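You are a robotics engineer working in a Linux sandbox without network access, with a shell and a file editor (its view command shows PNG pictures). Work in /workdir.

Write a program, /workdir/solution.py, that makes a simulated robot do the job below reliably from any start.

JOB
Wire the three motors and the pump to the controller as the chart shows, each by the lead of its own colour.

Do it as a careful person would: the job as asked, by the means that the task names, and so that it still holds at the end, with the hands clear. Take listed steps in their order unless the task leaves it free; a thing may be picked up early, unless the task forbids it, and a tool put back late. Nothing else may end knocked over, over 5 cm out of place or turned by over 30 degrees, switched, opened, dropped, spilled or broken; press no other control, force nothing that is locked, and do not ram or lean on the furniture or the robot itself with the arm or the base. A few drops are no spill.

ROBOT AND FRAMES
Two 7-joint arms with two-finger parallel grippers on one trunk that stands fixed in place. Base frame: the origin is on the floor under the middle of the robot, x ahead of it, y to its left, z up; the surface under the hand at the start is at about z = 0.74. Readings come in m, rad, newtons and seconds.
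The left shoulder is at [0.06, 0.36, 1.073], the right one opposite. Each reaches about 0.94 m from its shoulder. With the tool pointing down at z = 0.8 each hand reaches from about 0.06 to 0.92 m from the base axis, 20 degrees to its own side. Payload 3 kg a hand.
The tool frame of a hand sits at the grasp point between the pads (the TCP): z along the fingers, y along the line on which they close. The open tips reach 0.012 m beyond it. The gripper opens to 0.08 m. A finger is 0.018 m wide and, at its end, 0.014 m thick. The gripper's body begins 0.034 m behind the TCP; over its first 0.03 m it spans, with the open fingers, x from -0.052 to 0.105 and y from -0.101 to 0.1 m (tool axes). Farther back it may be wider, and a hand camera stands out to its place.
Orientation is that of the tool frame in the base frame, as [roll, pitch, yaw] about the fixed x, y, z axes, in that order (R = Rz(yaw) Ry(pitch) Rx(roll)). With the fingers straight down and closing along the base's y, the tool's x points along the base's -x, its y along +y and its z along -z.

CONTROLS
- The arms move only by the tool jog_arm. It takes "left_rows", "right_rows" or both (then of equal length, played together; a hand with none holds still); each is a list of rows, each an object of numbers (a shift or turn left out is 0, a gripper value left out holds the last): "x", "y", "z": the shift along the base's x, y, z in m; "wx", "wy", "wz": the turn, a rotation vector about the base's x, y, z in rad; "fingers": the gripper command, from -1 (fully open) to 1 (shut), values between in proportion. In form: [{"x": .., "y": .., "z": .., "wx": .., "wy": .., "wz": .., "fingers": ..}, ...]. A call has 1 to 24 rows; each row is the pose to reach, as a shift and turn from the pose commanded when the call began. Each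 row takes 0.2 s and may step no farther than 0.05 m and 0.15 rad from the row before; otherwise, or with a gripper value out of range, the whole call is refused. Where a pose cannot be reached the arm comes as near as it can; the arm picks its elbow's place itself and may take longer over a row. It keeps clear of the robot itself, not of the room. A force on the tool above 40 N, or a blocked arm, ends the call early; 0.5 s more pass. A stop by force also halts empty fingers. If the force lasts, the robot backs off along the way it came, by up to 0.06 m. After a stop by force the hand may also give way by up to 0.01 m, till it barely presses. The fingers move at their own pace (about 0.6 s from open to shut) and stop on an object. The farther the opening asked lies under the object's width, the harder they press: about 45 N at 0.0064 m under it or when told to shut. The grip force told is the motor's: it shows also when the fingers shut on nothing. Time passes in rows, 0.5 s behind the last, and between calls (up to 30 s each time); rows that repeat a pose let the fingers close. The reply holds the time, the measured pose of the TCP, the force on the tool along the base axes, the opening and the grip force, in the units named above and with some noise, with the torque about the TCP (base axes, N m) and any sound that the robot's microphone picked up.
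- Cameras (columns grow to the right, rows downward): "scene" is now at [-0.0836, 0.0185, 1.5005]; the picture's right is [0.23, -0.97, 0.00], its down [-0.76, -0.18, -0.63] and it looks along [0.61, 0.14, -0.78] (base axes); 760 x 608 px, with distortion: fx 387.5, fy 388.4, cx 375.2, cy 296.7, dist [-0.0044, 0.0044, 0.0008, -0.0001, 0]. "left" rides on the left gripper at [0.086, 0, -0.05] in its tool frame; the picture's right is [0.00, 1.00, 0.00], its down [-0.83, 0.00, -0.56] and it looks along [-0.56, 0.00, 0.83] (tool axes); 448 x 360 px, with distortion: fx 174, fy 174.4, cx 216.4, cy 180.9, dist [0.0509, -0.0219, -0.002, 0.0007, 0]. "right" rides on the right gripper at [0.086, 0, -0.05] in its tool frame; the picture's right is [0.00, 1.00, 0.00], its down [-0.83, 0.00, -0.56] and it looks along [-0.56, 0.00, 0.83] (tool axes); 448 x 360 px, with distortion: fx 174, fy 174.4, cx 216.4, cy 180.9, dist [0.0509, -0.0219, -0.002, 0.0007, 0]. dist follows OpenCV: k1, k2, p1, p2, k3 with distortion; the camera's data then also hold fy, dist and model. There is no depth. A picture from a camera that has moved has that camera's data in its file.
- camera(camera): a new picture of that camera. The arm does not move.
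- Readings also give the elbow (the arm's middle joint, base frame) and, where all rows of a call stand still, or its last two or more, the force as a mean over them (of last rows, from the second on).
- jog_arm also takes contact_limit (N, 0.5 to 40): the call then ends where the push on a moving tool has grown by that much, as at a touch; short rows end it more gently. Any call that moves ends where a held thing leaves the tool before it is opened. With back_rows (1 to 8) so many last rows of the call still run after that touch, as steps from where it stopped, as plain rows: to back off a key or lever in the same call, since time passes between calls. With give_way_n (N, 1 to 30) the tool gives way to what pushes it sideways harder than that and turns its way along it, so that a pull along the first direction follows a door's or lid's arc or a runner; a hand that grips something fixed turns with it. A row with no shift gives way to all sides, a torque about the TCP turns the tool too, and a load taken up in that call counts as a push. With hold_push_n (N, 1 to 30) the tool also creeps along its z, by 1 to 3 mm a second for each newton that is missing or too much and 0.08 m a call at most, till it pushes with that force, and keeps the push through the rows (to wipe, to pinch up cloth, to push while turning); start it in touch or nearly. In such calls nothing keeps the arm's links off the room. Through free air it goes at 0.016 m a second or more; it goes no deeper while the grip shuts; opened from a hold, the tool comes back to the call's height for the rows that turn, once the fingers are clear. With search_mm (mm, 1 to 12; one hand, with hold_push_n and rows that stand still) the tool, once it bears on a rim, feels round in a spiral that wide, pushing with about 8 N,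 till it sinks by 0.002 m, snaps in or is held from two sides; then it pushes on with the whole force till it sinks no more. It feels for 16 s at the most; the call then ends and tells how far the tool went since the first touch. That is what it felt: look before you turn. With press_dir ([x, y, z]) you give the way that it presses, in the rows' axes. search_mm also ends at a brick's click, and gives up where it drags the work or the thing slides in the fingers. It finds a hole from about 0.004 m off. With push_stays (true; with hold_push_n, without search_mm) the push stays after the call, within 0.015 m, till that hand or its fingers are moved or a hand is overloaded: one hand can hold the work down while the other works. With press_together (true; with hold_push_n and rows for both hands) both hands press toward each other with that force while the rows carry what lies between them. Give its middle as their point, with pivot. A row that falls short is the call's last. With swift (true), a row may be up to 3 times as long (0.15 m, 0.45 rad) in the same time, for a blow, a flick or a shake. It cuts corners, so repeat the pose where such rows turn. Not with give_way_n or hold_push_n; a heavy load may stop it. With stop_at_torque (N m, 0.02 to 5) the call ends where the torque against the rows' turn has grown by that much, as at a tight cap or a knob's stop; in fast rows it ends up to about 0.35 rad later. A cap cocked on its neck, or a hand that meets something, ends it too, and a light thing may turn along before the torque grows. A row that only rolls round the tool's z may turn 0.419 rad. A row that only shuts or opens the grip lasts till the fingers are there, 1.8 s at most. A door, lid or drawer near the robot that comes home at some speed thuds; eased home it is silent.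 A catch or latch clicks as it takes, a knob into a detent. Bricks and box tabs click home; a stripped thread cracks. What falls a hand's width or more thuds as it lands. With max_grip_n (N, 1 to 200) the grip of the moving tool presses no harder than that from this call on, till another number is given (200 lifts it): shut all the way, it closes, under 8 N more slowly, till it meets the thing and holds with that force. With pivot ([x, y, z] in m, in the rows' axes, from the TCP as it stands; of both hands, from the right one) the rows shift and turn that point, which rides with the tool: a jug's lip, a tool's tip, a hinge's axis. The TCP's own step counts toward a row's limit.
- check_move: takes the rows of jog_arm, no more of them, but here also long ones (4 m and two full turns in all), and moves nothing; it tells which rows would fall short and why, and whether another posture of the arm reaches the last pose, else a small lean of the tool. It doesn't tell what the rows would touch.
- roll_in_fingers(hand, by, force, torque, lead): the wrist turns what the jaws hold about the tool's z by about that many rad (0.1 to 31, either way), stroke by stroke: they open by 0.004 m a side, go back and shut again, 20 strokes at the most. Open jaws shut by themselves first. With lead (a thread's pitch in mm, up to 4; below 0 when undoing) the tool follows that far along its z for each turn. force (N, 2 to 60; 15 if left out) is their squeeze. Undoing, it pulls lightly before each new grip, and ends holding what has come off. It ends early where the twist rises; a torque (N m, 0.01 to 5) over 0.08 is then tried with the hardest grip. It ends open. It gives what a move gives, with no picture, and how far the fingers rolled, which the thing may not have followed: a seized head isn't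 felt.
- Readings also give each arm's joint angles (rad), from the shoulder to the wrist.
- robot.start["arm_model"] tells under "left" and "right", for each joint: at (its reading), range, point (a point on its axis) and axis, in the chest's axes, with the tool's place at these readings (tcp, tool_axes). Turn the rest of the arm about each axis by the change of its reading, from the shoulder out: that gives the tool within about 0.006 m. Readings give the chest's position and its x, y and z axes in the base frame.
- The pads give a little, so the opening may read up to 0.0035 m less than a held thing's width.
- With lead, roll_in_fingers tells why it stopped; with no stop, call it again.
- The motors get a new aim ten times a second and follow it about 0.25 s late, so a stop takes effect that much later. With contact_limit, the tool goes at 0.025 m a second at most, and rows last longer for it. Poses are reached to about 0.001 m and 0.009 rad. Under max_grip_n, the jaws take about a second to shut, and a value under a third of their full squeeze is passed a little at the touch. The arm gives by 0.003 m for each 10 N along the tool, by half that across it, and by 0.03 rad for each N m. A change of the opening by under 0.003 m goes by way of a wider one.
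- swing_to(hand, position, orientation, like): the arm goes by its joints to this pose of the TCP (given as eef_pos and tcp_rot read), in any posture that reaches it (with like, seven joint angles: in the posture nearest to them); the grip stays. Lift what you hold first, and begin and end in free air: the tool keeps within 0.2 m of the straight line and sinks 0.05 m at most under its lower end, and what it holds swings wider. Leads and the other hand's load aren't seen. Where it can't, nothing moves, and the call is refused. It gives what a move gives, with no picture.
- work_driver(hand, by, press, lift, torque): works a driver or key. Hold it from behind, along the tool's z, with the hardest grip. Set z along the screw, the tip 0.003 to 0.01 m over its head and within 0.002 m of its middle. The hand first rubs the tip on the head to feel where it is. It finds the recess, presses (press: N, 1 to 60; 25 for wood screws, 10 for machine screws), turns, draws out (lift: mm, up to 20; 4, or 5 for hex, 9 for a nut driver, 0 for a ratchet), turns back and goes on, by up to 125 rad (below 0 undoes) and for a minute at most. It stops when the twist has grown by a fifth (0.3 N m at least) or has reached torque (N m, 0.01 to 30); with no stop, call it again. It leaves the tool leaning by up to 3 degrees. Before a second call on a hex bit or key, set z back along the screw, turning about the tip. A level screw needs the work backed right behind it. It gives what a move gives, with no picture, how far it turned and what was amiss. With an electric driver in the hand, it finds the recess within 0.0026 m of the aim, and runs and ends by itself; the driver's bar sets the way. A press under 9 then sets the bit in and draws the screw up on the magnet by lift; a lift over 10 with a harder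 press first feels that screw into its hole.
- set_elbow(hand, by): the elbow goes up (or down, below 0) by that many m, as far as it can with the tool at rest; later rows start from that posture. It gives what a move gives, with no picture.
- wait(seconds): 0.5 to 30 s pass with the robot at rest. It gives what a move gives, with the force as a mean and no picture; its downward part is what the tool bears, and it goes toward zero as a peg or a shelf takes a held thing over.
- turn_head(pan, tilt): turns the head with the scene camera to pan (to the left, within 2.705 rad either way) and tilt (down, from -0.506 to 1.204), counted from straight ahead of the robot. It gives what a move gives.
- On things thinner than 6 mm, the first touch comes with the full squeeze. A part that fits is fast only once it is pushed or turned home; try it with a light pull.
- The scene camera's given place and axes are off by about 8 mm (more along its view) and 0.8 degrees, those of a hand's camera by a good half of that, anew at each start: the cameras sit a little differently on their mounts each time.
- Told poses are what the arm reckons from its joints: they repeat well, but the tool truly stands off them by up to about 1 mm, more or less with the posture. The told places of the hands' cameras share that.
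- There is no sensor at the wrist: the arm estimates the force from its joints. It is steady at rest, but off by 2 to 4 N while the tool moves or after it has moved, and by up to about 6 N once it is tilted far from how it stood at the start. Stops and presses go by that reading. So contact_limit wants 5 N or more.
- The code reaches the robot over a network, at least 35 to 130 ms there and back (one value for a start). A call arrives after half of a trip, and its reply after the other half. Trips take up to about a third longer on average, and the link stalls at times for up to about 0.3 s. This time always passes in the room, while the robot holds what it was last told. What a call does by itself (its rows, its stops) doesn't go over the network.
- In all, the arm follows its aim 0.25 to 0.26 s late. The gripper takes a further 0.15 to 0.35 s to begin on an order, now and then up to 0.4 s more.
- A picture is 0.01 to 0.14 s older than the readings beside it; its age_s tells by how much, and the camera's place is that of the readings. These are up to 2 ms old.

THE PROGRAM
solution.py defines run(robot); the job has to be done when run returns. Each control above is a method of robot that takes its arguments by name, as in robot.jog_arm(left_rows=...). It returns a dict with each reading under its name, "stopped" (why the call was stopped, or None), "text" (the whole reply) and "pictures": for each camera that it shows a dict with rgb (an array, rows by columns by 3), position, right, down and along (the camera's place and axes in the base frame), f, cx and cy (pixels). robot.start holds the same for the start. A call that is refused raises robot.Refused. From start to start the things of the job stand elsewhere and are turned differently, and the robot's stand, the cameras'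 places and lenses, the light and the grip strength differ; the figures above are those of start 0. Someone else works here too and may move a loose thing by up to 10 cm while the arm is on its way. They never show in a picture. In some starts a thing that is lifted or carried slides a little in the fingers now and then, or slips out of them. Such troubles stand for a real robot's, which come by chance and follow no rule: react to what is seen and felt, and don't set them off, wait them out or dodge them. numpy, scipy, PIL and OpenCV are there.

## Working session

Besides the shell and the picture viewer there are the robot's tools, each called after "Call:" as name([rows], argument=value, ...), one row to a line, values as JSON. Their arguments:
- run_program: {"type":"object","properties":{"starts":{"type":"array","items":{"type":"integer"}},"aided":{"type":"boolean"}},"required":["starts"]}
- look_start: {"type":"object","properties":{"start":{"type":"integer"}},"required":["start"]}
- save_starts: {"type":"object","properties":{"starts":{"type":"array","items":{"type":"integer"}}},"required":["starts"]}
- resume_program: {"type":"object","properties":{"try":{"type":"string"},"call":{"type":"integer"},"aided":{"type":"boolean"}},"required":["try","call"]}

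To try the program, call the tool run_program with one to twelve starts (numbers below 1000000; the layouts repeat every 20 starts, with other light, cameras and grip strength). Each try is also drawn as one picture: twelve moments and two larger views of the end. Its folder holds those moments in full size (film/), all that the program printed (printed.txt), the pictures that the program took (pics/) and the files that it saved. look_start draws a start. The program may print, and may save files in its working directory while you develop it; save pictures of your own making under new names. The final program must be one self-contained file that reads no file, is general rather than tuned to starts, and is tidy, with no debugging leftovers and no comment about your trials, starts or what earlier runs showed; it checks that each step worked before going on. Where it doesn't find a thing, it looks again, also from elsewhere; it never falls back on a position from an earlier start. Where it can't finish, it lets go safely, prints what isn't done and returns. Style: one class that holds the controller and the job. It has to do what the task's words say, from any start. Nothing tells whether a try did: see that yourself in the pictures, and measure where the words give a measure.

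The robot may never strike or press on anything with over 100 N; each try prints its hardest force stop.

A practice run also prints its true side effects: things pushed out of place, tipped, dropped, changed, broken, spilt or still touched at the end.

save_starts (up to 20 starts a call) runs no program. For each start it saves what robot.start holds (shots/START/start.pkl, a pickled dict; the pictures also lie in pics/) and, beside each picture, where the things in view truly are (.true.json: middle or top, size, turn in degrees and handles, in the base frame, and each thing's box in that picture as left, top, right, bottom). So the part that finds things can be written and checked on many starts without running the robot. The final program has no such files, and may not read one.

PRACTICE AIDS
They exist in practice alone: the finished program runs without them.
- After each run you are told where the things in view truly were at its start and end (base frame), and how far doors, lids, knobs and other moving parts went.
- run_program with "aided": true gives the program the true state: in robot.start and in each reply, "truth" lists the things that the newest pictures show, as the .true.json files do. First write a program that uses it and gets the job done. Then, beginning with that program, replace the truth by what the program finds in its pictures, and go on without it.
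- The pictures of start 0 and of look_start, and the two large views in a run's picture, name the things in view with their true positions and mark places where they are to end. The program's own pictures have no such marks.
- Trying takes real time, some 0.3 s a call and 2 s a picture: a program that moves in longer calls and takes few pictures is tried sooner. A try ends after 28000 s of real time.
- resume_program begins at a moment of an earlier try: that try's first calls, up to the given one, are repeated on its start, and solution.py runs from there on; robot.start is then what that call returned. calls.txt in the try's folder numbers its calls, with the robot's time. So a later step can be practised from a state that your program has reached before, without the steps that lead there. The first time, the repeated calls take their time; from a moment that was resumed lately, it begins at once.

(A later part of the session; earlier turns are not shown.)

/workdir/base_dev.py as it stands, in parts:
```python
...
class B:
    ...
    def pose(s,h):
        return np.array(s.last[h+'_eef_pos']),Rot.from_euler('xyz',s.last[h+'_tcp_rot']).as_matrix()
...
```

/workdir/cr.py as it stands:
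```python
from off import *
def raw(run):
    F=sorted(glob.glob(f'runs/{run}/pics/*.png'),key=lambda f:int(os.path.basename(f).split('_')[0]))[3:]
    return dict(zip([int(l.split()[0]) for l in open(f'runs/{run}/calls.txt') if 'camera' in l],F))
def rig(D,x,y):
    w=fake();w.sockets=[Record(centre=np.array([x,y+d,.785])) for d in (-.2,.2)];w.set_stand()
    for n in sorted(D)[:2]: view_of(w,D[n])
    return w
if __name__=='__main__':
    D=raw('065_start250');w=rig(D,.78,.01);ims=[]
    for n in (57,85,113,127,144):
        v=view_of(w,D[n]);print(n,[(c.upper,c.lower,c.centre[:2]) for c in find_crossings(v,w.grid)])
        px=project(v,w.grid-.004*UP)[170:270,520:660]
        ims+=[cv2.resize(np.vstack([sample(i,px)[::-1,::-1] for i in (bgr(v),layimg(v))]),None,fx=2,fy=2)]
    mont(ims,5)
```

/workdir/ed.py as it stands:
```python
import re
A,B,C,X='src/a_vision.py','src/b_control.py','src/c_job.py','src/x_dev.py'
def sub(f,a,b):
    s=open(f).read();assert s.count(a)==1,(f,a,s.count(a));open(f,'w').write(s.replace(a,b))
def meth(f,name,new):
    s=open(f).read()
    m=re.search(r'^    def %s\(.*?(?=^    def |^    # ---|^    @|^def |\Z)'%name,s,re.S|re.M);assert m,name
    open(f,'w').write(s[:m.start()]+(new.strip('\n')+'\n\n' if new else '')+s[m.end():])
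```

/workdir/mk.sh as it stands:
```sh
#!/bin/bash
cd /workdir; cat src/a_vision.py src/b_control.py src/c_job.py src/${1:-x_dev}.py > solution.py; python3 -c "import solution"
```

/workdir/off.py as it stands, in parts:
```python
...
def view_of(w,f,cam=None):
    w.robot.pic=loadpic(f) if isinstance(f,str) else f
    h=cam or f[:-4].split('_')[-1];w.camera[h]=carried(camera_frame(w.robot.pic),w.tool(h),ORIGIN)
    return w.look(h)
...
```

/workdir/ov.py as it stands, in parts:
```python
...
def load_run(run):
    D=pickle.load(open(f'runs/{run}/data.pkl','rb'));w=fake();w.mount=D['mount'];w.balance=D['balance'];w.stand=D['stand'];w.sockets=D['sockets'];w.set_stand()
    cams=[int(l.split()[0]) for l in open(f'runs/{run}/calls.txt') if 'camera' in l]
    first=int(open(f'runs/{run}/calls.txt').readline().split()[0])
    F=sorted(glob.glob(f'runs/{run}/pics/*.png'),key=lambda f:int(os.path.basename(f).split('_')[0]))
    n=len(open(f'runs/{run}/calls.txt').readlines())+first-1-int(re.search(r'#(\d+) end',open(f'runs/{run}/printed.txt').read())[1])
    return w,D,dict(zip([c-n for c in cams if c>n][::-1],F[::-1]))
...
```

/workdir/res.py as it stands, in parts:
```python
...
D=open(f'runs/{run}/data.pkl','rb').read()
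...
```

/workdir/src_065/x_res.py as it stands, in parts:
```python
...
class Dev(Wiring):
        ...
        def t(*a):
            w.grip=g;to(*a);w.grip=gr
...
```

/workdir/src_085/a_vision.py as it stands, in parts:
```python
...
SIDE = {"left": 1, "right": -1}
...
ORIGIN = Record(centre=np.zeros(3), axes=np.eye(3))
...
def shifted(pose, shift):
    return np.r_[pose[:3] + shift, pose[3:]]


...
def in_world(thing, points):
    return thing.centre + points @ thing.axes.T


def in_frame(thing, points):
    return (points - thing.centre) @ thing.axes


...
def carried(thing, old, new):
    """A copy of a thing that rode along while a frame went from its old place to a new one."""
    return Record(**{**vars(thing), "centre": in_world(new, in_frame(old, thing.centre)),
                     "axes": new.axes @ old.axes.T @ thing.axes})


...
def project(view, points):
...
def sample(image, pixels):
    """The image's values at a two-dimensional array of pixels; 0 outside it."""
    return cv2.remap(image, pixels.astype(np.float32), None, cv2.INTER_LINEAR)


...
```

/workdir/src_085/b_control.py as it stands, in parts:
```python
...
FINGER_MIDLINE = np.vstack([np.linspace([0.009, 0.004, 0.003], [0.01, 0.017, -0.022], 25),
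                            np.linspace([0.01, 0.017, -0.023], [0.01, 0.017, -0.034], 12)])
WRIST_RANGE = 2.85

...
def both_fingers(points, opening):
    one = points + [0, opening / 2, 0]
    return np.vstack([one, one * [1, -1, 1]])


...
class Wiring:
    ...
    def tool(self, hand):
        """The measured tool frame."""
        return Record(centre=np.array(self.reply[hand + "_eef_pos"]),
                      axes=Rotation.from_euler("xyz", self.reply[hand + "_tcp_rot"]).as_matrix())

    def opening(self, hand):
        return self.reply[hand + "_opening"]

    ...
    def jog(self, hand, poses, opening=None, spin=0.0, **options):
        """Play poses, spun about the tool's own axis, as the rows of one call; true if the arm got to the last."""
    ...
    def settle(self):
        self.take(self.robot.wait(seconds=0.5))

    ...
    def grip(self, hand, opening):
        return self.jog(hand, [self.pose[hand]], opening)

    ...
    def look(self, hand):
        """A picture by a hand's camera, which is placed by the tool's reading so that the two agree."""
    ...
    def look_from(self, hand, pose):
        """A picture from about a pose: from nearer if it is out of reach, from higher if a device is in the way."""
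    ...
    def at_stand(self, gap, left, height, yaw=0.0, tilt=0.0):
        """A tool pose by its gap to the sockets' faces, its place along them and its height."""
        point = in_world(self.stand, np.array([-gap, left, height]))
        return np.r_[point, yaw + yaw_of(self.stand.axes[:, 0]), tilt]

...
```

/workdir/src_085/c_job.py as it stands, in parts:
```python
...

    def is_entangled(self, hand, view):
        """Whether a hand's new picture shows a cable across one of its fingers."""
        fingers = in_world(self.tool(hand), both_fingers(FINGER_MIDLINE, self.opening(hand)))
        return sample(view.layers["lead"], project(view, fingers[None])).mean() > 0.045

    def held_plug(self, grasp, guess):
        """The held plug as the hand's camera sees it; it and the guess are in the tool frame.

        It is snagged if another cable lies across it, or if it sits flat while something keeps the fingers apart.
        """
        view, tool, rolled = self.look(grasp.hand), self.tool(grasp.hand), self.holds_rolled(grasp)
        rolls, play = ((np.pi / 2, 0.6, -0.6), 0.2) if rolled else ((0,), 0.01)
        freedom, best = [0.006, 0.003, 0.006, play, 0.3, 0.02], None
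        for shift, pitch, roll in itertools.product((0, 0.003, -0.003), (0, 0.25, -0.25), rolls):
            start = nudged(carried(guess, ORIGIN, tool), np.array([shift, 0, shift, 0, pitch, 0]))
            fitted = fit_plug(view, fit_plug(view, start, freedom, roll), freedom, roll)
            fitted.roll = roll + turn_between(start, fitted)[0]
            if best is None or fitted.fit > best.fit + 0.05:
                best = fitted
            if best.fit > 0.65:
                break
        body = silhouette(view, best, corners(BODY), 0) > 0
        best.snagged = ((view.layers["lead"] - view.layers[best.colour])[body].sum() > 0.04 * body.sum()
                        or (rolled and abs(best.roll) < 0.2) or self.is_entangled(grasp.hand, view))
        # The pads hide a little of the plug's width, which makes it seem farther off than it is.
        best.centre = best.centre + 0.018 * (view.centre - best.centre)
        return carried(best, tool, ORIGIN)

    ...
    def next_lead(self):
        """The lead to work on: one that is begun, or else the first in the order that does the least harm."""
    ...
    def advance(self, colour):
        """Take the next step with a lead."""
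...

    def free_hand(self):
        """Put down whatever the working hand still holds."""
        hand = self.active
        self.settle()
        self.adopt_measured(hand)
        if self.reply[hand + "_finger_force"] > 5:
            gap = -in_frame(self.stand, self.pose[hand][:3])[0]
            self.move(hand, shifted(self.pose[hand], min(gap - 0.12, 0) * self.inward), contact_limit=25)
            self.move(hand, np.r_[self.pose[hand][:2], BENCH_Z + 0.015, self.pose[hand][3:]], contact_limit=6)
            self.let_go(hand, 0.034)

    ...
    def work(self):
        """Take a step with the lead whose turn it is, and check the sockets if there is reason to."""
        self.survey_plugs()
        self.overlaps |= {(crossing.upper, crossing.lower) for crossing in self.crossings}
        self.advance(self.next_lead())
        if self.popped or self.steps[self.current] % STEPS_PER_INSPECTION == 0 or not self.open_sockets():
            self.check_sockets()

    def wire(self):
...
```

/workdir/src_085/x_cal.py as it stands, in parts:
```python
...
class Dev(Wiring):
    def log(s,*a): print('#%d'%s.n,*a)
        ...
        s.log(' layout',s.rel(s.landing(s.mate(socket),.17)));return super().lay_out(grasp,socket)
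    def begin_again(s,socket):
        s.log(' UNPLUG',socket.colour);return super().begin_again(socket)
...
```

```bash
cd /workdir && python3 - <<'E'
from ed import *
sub(C,'''    def free_hand(self):
''','''    def clear_fingers(self):
        """See that no lead hangs on an open finger; if one does, roll the hand sideways until it drops off."""
        hand = self.active
        for roll in (1.1, -1.1, 1.3, -1.3):
            view = self.look_from(hand, self.at_stand(0.15, 0, 0.15))
            if not self.is_entangled(hand, view, np.vstack([FINGER_MIDLINE, PAD_MIDLINE])):
                break
            across = self.pose[hand] + [0, 0, 0, np.pi / 2, 0]
            way = list(np.linspace(across, across + [0, 0, 0, 0, -roll * SIDE[hand]], 11))
            level = self.pose[hand]
            self.jog(hand, way, spin=np.pi / 2)
            self.jog(hand, [level] * 12)

    def free_hand(self):
''')
meth(C,'is_entangled','''    def is_entangled(self, hand, view, points=FINGER_MIDLINE):
        """Whether a hand's new picture shows a lead across these points of one of its fingers."""
        fingers = in_world(self.tool(hand), both_fingers(points, self.opening(hand)))
        return sample(view.layers["lead"], project(view, fingers[None])).sum() > 3.3
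''')
sub(B,'''WRIST_RANGE =''','''PAD_MIDLINE = np.linspace([0.002, 0.0, 0.008], [0.002, 0.0, -0.008], 12)
WRIST_RANGE =''')
E
./mk.sh x_dev; cat > t31.py <<'E'
from cr import *
from ov import load_run
for run in sorted(glob.glob('runs/085*')):
    run=run[5:];w,D,F=load_run(run);o=[]
    for m in D['marks']:
        n=min(k for k in F if k>m);h=F[n][:-4].split('_')[-1]
        cam=D['camera'][h];mm=w.mount[h];w.mount[h]=np.zeros(6);tool=carried(ORIGIN,cam,view_of(w,F[n]));w.mount[h]=mm;v=view_of(w,F[n])
        s=[float(sample(v.layers['lead'],project(v,in_world(tool,both_fingers(P,.08))[None])).sum()) for P in (FINGER_MIDLINE,PAD_MIDLINE)]
        if sum(s)>.5: o.append('%d:%.1f/%.1f'%(n,*s))
    print(run,len(D['marks']),o)
E
python3 t31.py
(cat hdr.txt; cat <<'E'
w.clear_fingers()
E
) | python3 res.py 085_start615 11011101 left
```

```text
085_start595 13 []
085_start600 10 []
085_start608 10 []
085_start610 13 []
085_start611 10 []
085_start615 39 ['325:3.2/0.0']
085_start619 10 []
085_start628 10 []
085_start635 14 []
085_start639 13 []
085_start655 35 ['222:0.0/4.5']
085_start675 18 []
```

Call:
resume_program(try="085_start615", call=325)

```text
start 615: the program ran to its end; ended at 578 s after 4 calls; force stops 0; side effects: ts green lead is still touched; picture: runs/086_start615/film.png
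truly, at the start (base frame, m): red lead middle [0.5, 0.264, 0.743]; red plug middle [0.472, 0.129, 0.747], turned -173.0 degrees; red plug middle [0.519, 0.118, 0.747], turned 178.0 degrees; blue lead middle [0.566, -0.084, 0.742]; blue plug middle [0.596, 0.057, 0.747], turned -15.0 degrees; blue plug middle [0.635, 0.038, 0.747], turned -18.0 degrees; yellow lead middle [0.466, 0.324, 0.744]; yellow plug middle [0.537, 0.205, 0.749], turned -139.0 degrees; yellow plug middle [0.574, 0.223, 0.747], turned -144.0 degrees; green lead middle [0.501, -0.153, 0.743]; green plug middle [0.491, -0.01, 0.747], turned 1.0 degrees; green plug middle [0.513, -0.013, 0.747], turned 2.0 degrees
truly, at the end (base frame, m): red lead middle [0.548, 0.272, 0.757]; red plug middle [0.668, 0.128, 0.785], turned -90.0 degrees; red plug middle [0.668, 0.4, 0.785], turned -90.0 degrees; blue lead middle [0.522, -0.053, 0.742]; blue plug middle [0.561, 0.087, 0.747], turned -40.0 degrees; blue plug middle [0.651, 0.031, 0.747], turned -36.0 degrees; yellow lead middle [0.544, 0.044, 0.795]; yellow plug middle [0.668, -0.07, 0.785], turned -91.0 degrees; yellow plug middle [0.667, 0.163, 0.784], turned -87.0 degrees; green lead middle [0.571, -0.014, 0.833]; green plug middle [0.664, 0.09, 0.788], turned -83.0 degrees; green plug middle [0.668, -0.18, 0.785], turned -90.0 degrees; wiring chart middle [0.947, 0.058, 0.873], turned -100.0 degrees
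#4 end
```

```bash
cd /workdir && cut -c1-220 runs/086_start615/printed.txt; tail -25 runs/086_start615/calls.txt | tr '\n' ';'; ls runs/086_start615/pics | tail -12
```

```text
#4 end

305 542.2 s camera;306 548.2 s jog_arm;307 549.3 s wait;308 550.1 s jog_arm;309 551.2 s wait;310 551.3 s camera;311 554.2 s jog_arm;312 555.3 s wait;313 556.1 s jog_arm;314 558.1 s jog_arm;315 559.5 s jog_arm;316 562.3 s jog_arm;317 562.4 s camera;318 565.8 s jog_arm;319 567.0 s jog_arm;320 568.0 s jog_arm;321 569.4 s jog_arm;322 572.4 s jog_arm;323 573.5 s wait;324 574.6 s wait;325 574.6 s camera;326 575.8 s wait;327 577.3 s jog_arm;328 578.4 s wait;329 578.5 s camera;370_left.json
370_left.png
374_left.json
374_left.png
```

```bash
cd /workdir && python3 - <<'E'
from ed import *
meth(C,'is_entangled','''    def lead_on_fingers(self, hand, view, points):
        """How many of these points on its two fingers a hand's new picture shows covered by a lead."""
        fingers = in_world(self.tool(hand), both_fingers(points, self.opening(hand)))
        return sample(view.layers["lead"], project(view, fingers[None])).sum()
''')
sub(C,'''or (rolled and abs(best.roll) < 0.2) or self.is_entangled(grasp.hand, view))''','''or (rolled and abs(best.roll) < 0.2)
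                        or self.lead_on_fingers(grasp.hand, view, FINGER_MIDLINE) > 3.3)''')
sub(C,"if not self.is_entangled(hand, view, np.vstack([FINGER_MIDLINE, PAD_MIDLINE])):","if self.lead_on_fingers(hand, view, np.vstack([FINGER_MIDLINE, PAD_MIDLINE])) < 1:")
sub(X,"    def begin_again(s,socket):","""    def lead_on_fingers(s,h,v,P):
        r=super().lead_on_fingers(h,v,P)
        if len(P)>40 and r>.3: s.log(' FINGERS %.1f'%r)
        return r
    def begin_again(s,socket):""")
E
(cat hdr.txt; cat <<'E'
j=w.jog
def jog(*a,**k):
    r=j(*a,**k)
    if k.get('spin'): w.look('left');w.log(w.reply['left_tcp_rot'],w.reply['left_eef_pos'],w.reply['left_joint angles'])
    return r
w.jog=jog
w.clear_fingers()
E
) | python3 res.py 085_start615 11011101 left; cat > last.py <<'E'
import sys,glob,os,cv2,numpy as np
F=sorted(glob.glob(f'runs/{sys.argv[1]}/pics/*.png'),key=lambda f:int(os.path.basename(f).split('_')[0]))[-int(sys.argv[2]):]
ims=[cv2.imread(f)[::-1,::-1] for f in F]
while len(ims)%3: ims.append(ims[0]*0)
cv2.imwrite('v/z.png',np.vstack([np.hstack(ims[i:i+3]) for i in range(0,len(ims),3)]))
E
```

```text
(no output)
```

Call:
resume_program(try="085_start615", call=325)

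```text
start 615: the program ran to its end; ended at 589 s after 12 calls; force stops 0; side effects: none; picture: runs/087_start615/film.png
truly, at the start (base frame, m): red lead middle [0.5, 0.264, 0.743]; red plug middle [0.472, 0.129, 0.747], turned -173.0 degrees; red plug middle [0.519, 0.118, 0.747], turned 178.0 degrees; blue lead middle [0.566, -0.084, 0.742]; blue plug middle [0.596, 0.057, 0.747], turned -15.0 degrees; blue plug middle [0.635, 0.038, 0.747], turned -18.0 degrees; yellow lead middle [0.466, 0.324, 0.744]; yellow plug middle [0.537, 0.205, 0.749], turned -139.0 degrees; yellow plug middle [0.574, 0.223, 0.747], turned -144.0 degrees; green lead middle [0.501, -0.153, 0.743]; green plug middle [0.491, -0.01, 0.747], turned 1.0 degrees; green plug middle [0.513, -0.013, 0.747], turned 2.0 degrees
truly, at the end (base frame, m): red lead middle [0.548, 0.272, 0.756]; red plug middle [0.668, 0.128, 0.785], turned -90.0 degrees; red plug middle [0.668, 0.4, 0.785], turned -90.0 degrees; blue lead middle [0.521, -0.056, 0.742]; blue plug middle [0.55, 0.087, 0.747], turned -33.0 degrees; blue plug middle [0.651, 0.031, 0.747], turned -38.0 degrees; yellow lead middle [0.539, 0.045, 0.758]; yellow plug middle [0.668, -0.07, 0.785], turned -91.0 degrees; yellow plug middle [0.667, 0.163, 0.784], turned -86.0 degrees; green lead middle [0.531, -0.007, 0.77]; green plug middle [0.599, 0.108, 0.747], turned -106.0 degrees; green plug middle [0.667, -0.178, 0.785], turned -96.0 degrees; wiring chart middle [0.947, 0.058, 0.873], turned -100.0 degrees
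#4  FINGERS 3.1
#5    ~ None ['heard: pop'] (150,-1,151)
#6 [-2.044, 0.002, 3.135] [0.5288, 0.1097, 0.8906] [0.283, 0.318, -0.054, 2.321, 1.527, 1.068, -1.004]
#12 end
```

```bash
cd /workdir && cut -c1-220 runs/087_start615/printed.txt; python3 last.py 087_start615 9
```

```text
#4  FINGERS 3.1
#5    ~ None ['heard: pop'] (150,-1,151)
#6 [-2.044, 0.002, 3.135] [0.5288, 0.1097, 0.8906] [0.283, 0.318, -0.054, 2.321, 1.527, 1.068, -1.004]
#12 end
```

View /workdir/v/z.png

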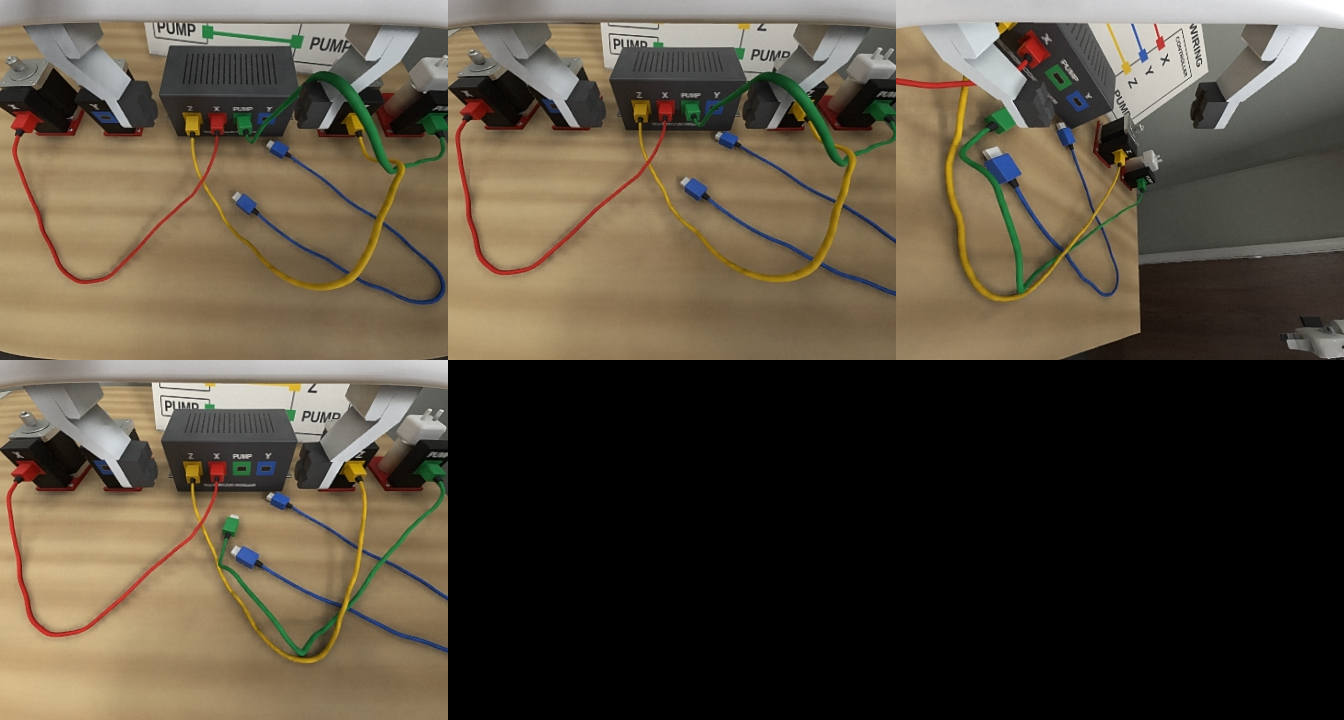

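```bash
cd /workdir && python3 - <<'E'
from ed import *
meth(C,'clear_fingers','''    def clear_fingers(self):
        """See that no lead hangs on an open finger; if one does, lean the hand sideways so that it drops off."""
        hand = self.active
        depth, left, _ = in_frame(self.stand, self.pose[hand][:3])
        for lean in (-1.1, 1.1, -1.1, 1.1):
            view = self.look_from(hand, self.at_stand(np.clip(-depth, 0.12, 0.2), np.clip(left, -0.25, 0.25), 0.115))
            if self.lead_on_fingers(hand, view, np.vstack([FINGER_MIDLINE, PAD_MIDLINE])) < 1:
                break
            upright = self.pose[hand]
            way = [upright + [0, 0, 0, np.pi / 2, tilt] for tilt in np.linspace(0, lean * SIDE[hand], 10)]
            self.jog(hand, way, spin=np.pi / 2, contact_limit=15)
            self.jog(hand, [upright] * 10)
''')
sub(C,'''        self.advance(self.next_lead())
''','''        self.advance(self.next_lead())
        if self.trouble[self.current]:
            self.clear_fingers()
''')
E
(cat hdr.txt; cat <<'E'
w.clear_fingers()
P=np.vstack([FINGER_MIDLINE, PAD_MIDLINE]);p=w.pose['left']
def chk(t): w.settle();w.log(t,w.lead_on_fingers('left',w.look('left'),P))
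w.jog('left',[shifted(p,[0,y,0]) for y in (.06,-.06,-.06,.06,.06,-.06,-.06,.06,.06,0,0)],swift=True);chk('shake')
w.grip('left',0);w.log(w.opening('left'));w.look('left');w.grip('left',.08);chk('shut')
E
) | python3 res.py 085_start655 11010000 left
```

```text
(no output)
```

Call:
resume_program(try="085_start655", call=218)

```text
start 655: the program ran to its end; ended at 425 s after 31 calls; force stops 1, the hardest at 40 N; side effects: ts yellow lead b is still touched; picture: runs/088_start655/film.png
truly, at the start (base frame, m): red lead middle [0.5, 0.264, 0.743]; red plug middle [0.472, 0.129, 0.747], turned -173.0 degrees; red plug middle [0.519, 0.118, 0.747], turned 178.0 degrees; blue lead middle [0.566, -0.084, 0.742]; blue plug middle [0.596, 0.057, 0.747], turned -15.0 degrees; blue plug middle [0.635, 0.038, 0.747], turned -18.0 degrees; yellow lead middle [0.466, 0.324, 0.744]; yellow plug middle [0.537, 0.205, 0.749], turned -139.0 degrees; yellow plug middle [0.574, 0.223, 0.747], turned -144.0 degrees; green lead middle [0.501, -0.153, 0.743]; green plug middle [0.491, -0.01, 0.747], turned 1.0 degrees; green plug middle [0.513, -0.013, 0.747], turned 2.0 degrees
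truly, at the end (base frame, m): red lead middle [0.515, 0.291, 0.746]; red plug middle [0.53, 0.158, 0.747], turned 174.0 degrees; red plug middle [0.496, 0.155, 0.747], turned 147.0 degrees; blue lead middle [0.566, -0.084, 0.742]; blue plug middle [0.596, 0.057, 0.747], turned -15.0 degrees; blue plug middle [0.635, 0.038, 0.747], turned -18.0 degrees; yellow lead middle [0.495, 0.032, 0.775]; yellow plug middle [0.668, -0.07, 0.786], turned -91.0 degrees; yellow plug middle [0.554, 0.149, 0.848], turned -98.0 degrees; green lead middle [0.546, -0.044, 0.758]; green plug middle [0.668, 0.092, 0.784], turned -90.0 degrees; green plug middle [0.668, -0.18, 0.785], turned -91.0 degrees; wiring chart middle [0.947, 0.058, 0.873], turned -100.0 degrees
#4  FINGERS 4.5
#11  FINGERS 4.6
#16  FINGERS 4.5
#21  FINGERS 5.0
#26  FINGERS 4.9
#26 shake 4.8696575
#27 0.0107
#31  FINGERS 4.7
#31 shut 4.6537094
#31 end
```

```bash
cd /workdir && cut -c1-220 runs/088_start655/printed.txt; python3 last.py 088_start655 9
```

```text
#4  FINGERS 4.5
#11  FINGERS 4.6
#16  FINGERS 4.5
#21  FINGERS 5.0
#26  FINGERS 4.9
#26 shake 4.8696575
#27 0.0107
#31  FINGERS 4.7
#31 shut 4.6537094
#31 end
```

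View /workdir/v/z.png

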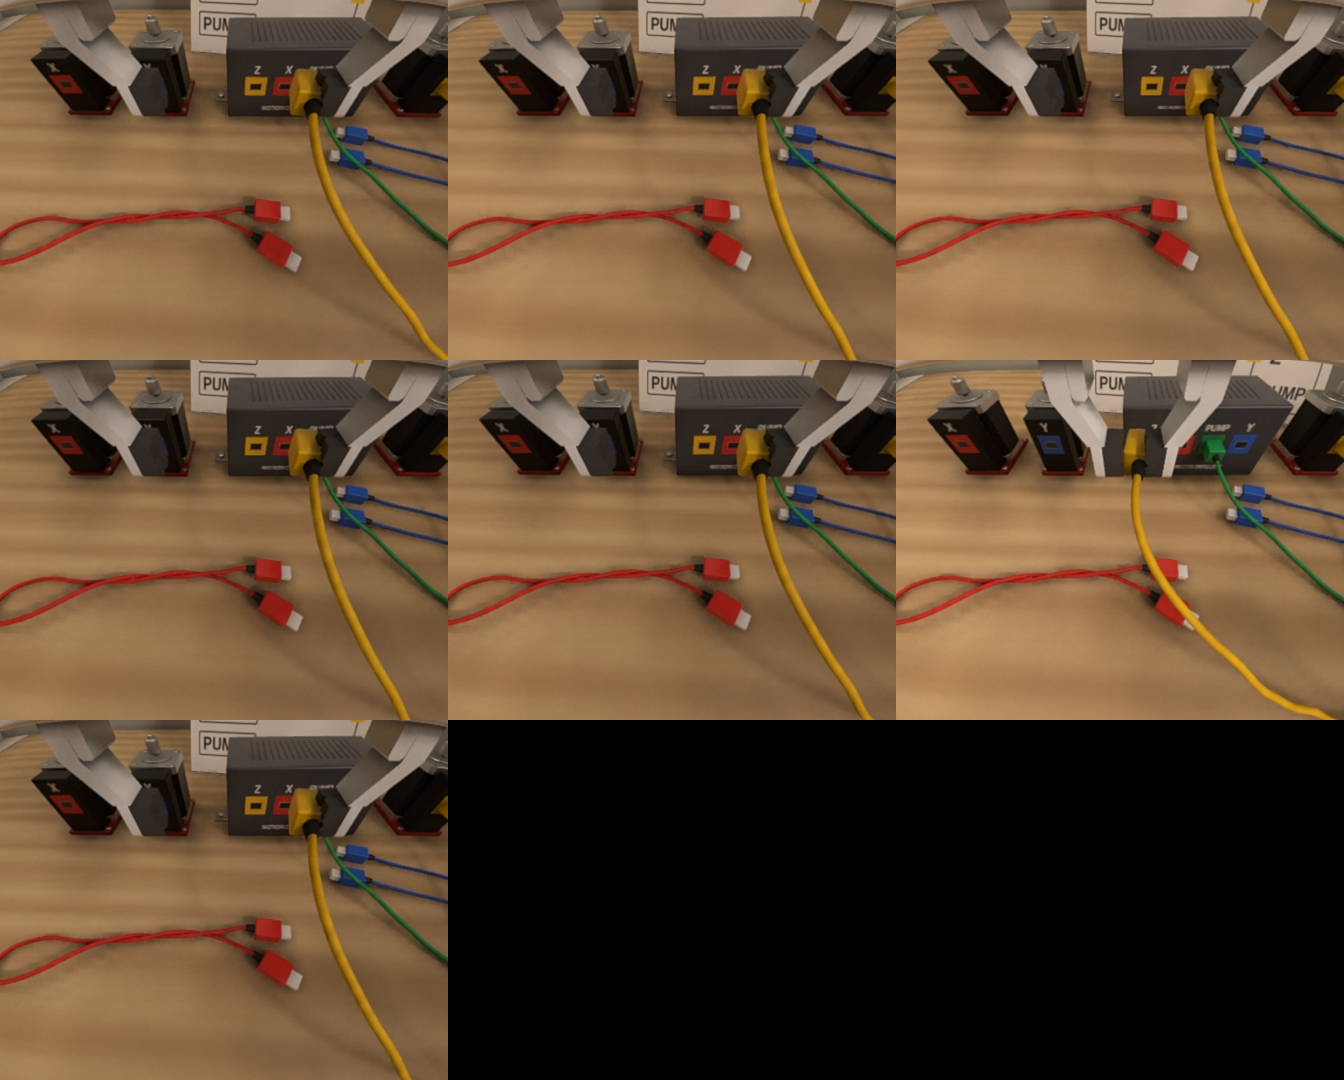

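```bash
cd /workdir && (cat hdr.txt; echo "w.clear_fingers();w.check_sockets();w.wire();w.park(w.active)") | python3 res.py 085_start615 11011101 left
```

```text
(no output)
```

Call:
resume_program(try="085_start615", call=325)

```text
start 615: the program ran to its end; ended at 979 s after 253 calls; force stops 0; side effects: none; picture: runs/089_start615/film.png
truly, at the start (base frame, m): red lead middle [0.5, 0.264, 0.743]; red plug middle [0.472, 0.129, 0.747], turned -173.0 degrees; red plug middle [0.519, 0.118, 0.747], turned 178.0 degrees; blue lead middle [0.566, -0.084, 0.742]; blue plug middle [0.596, 0.057, 0.747], turned -15.0 degrees; blue plug middle [0.635, 0.038, 0.747], turned -18.0 degrees; yellow lead middle [0.466, 0.324, 0.744]; yellow plug middle [0.537, 0.205, 0.749], turned -139.0 degrees; yellow plug middle [0.574, 0.223, 0.747], turned -144.0 degrees; green lead middle [0.501, -0.153, 0.743]; green plug middle [0.491, -0.01, 0.747], turned 1.0 degrees; green plug middle [0.513, -0.013, 0.747], turned 2.0 degrees
truly, at the end (base frame, m): red lead middle [0.549, 0.268, 0.754]; red plug middle [0.667, 0.128, 0.784], turned -92.0 degrees; red plug middle [0.668, 0.4, 0.785], turned -90.0 degrees; blue lead middle [0.539, 0.176, 0.764]; blue plug middle [0.668, 0.29, 0.785], turned -90.0 degrees; blue plug middle [0.668, 0.056, 0.786], turned -90.0 degrees; yellow lead middle [0.54, 0.046, 0.756]; yellow plug middle [0.668, -0.07, 0.785], turned -91.0 degrees; yellow plug middle [0.667, 0.163, 0.784], turned -87.0 degrees; green lead middle [0.551, -0.02, 0.768]; green plug middle [0.668, 0.092, 0.785], turned -92.0 degrees; green plug middle [0.668, -0.18, 0.785], turned -90.0 degrees
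```

```bash
cd /workdir && cut -c1-150 runs/089_start615/printed.txt | grep -v SWING | head -70
```

```text
#6  FINGERS 6.0
#7    ~ None ['heard: pop'] (119,-1,114)
#11  FINGERS 8.0
#42 I g1.41 y1.18 . g0.00 r1.20 y1.10 . r1.15 latched 5
#49  grasp g L t0 ti0.18 op23 c0.0 e-22 (16,-18) FAILED 0.0
#57  grasp g R t0 ti0.18 op23 c0.0 e-22 (17,-19) FAILED 0.0
#60 S b(119,-25)48 b(29,-81)52 g(87,14)-4 
#69  grasp g R t0 ti0.18 fl5 c5.2 (91,15) 18.7
#70  lay (100,94)
#82 S b(119,-25)48 b(29,-81)52 g(91,13)0 
#89  grasp g R t0 s0.17 ti0.18 fl5 op28 c8.1 (96,14) 17.2
#97   push [-0.5 0.9 0.9] f0.60[0.3 -0.1 0.8 0] q -0.4 0.3
#102 S b(119,-25)48 b(29,-81)52 
#116  grasp b L t0 ti0.05 fl5 op28 c3.3 (121,-27) 17.4
#120  layout (190,26) 
#130   UNSOUND f0.90[-0.2 -0.0 0.2 -8] (81,215,80)
#130  lay (104,180)
#144 S b(164,-7)-56 b(99,181)-4 
#151  grasp b L t0 ti0.18 c0.0 (104,181) 17.4
#164   push [1.3 0.0 -0.0] f0.68[1.6 0.1 -0.2 4] q -0.1 0.0
#172 S b(164,-7)-56 
#180  grasp b L t0 ti0.05 fl5 c2.9 (165,-5) 17.4
#188   UNSOUND f0.83[-2.3 0.0 3.3 -0] (80,-19,80)
#188  lay (124,-114)
#200 S b(126,-128)-22 
#208  grasp b L t0 ti0.05 fl5 c1.7 (130,-127) 17.4
#218   push [0.6 -0.4 -0.1] f0.82[1.3 0.1 -0.3 -1] q -0.1 0.1
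#233 I g1.28 y1.17 b1.39 g1.47 r1.22 y1.16 b1.38 r1.14 latched 8
#250 G b-0.0/0.5 r-0.4/0.6 b1.0/0.5 g0.8/0.5 r0.0/0.6 y-0.3/0.6 g0.4/0.7 y0.1/0.6 
#253 end
                                                                                                                                                      
```

```bash
cd /workdir && ./mk.sh z_run && cp -r src src_090 && awk 'length>120' solution.py | wc -l; python3 - <<'E'
import ast,re,collections
s=open('solution.py').read();t=ast.parse(s)
names=[n.name for n in ast.walk(t) if isinstance(n,ast.FunctionDef)]+[x.id for n in t.body if isinstance(n,ast.Assign) for y in n.targets for x in ast.walk(y) if isinstance(x,ast.Name)]+[(a.asname or a.name) for n in t.body if isinstance(n,(ast.Import,ast.ImportFrom)) for a in n.names]
print('unused',[n for n in names if len(re.findall(r'\b%s\b'%n,s))<2])
print([a for a in set(re.findall(r'self\.(\w+) =',s)) if len(re.findall(r'\.%s\b'%a,s))<2])
print(re.findall(r'.*(?:print\(|open\(|truth|pickle|trial|TODO).*',s),len(s.splitlines()),[n.name for n in t.body if isinstance(n,ast.ClassDef)])
import solution
E
md5sum solution.py
```

```text
0
unused ['__init__']
[]
['                print(f"Not done: a {socket.colour} socket has no plug in it.")', '            print("Not done: the sockets could not be found.")'] 1625 ['Wiring']
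b795cd176c0df87e618caf924748c81c  solution.py
```

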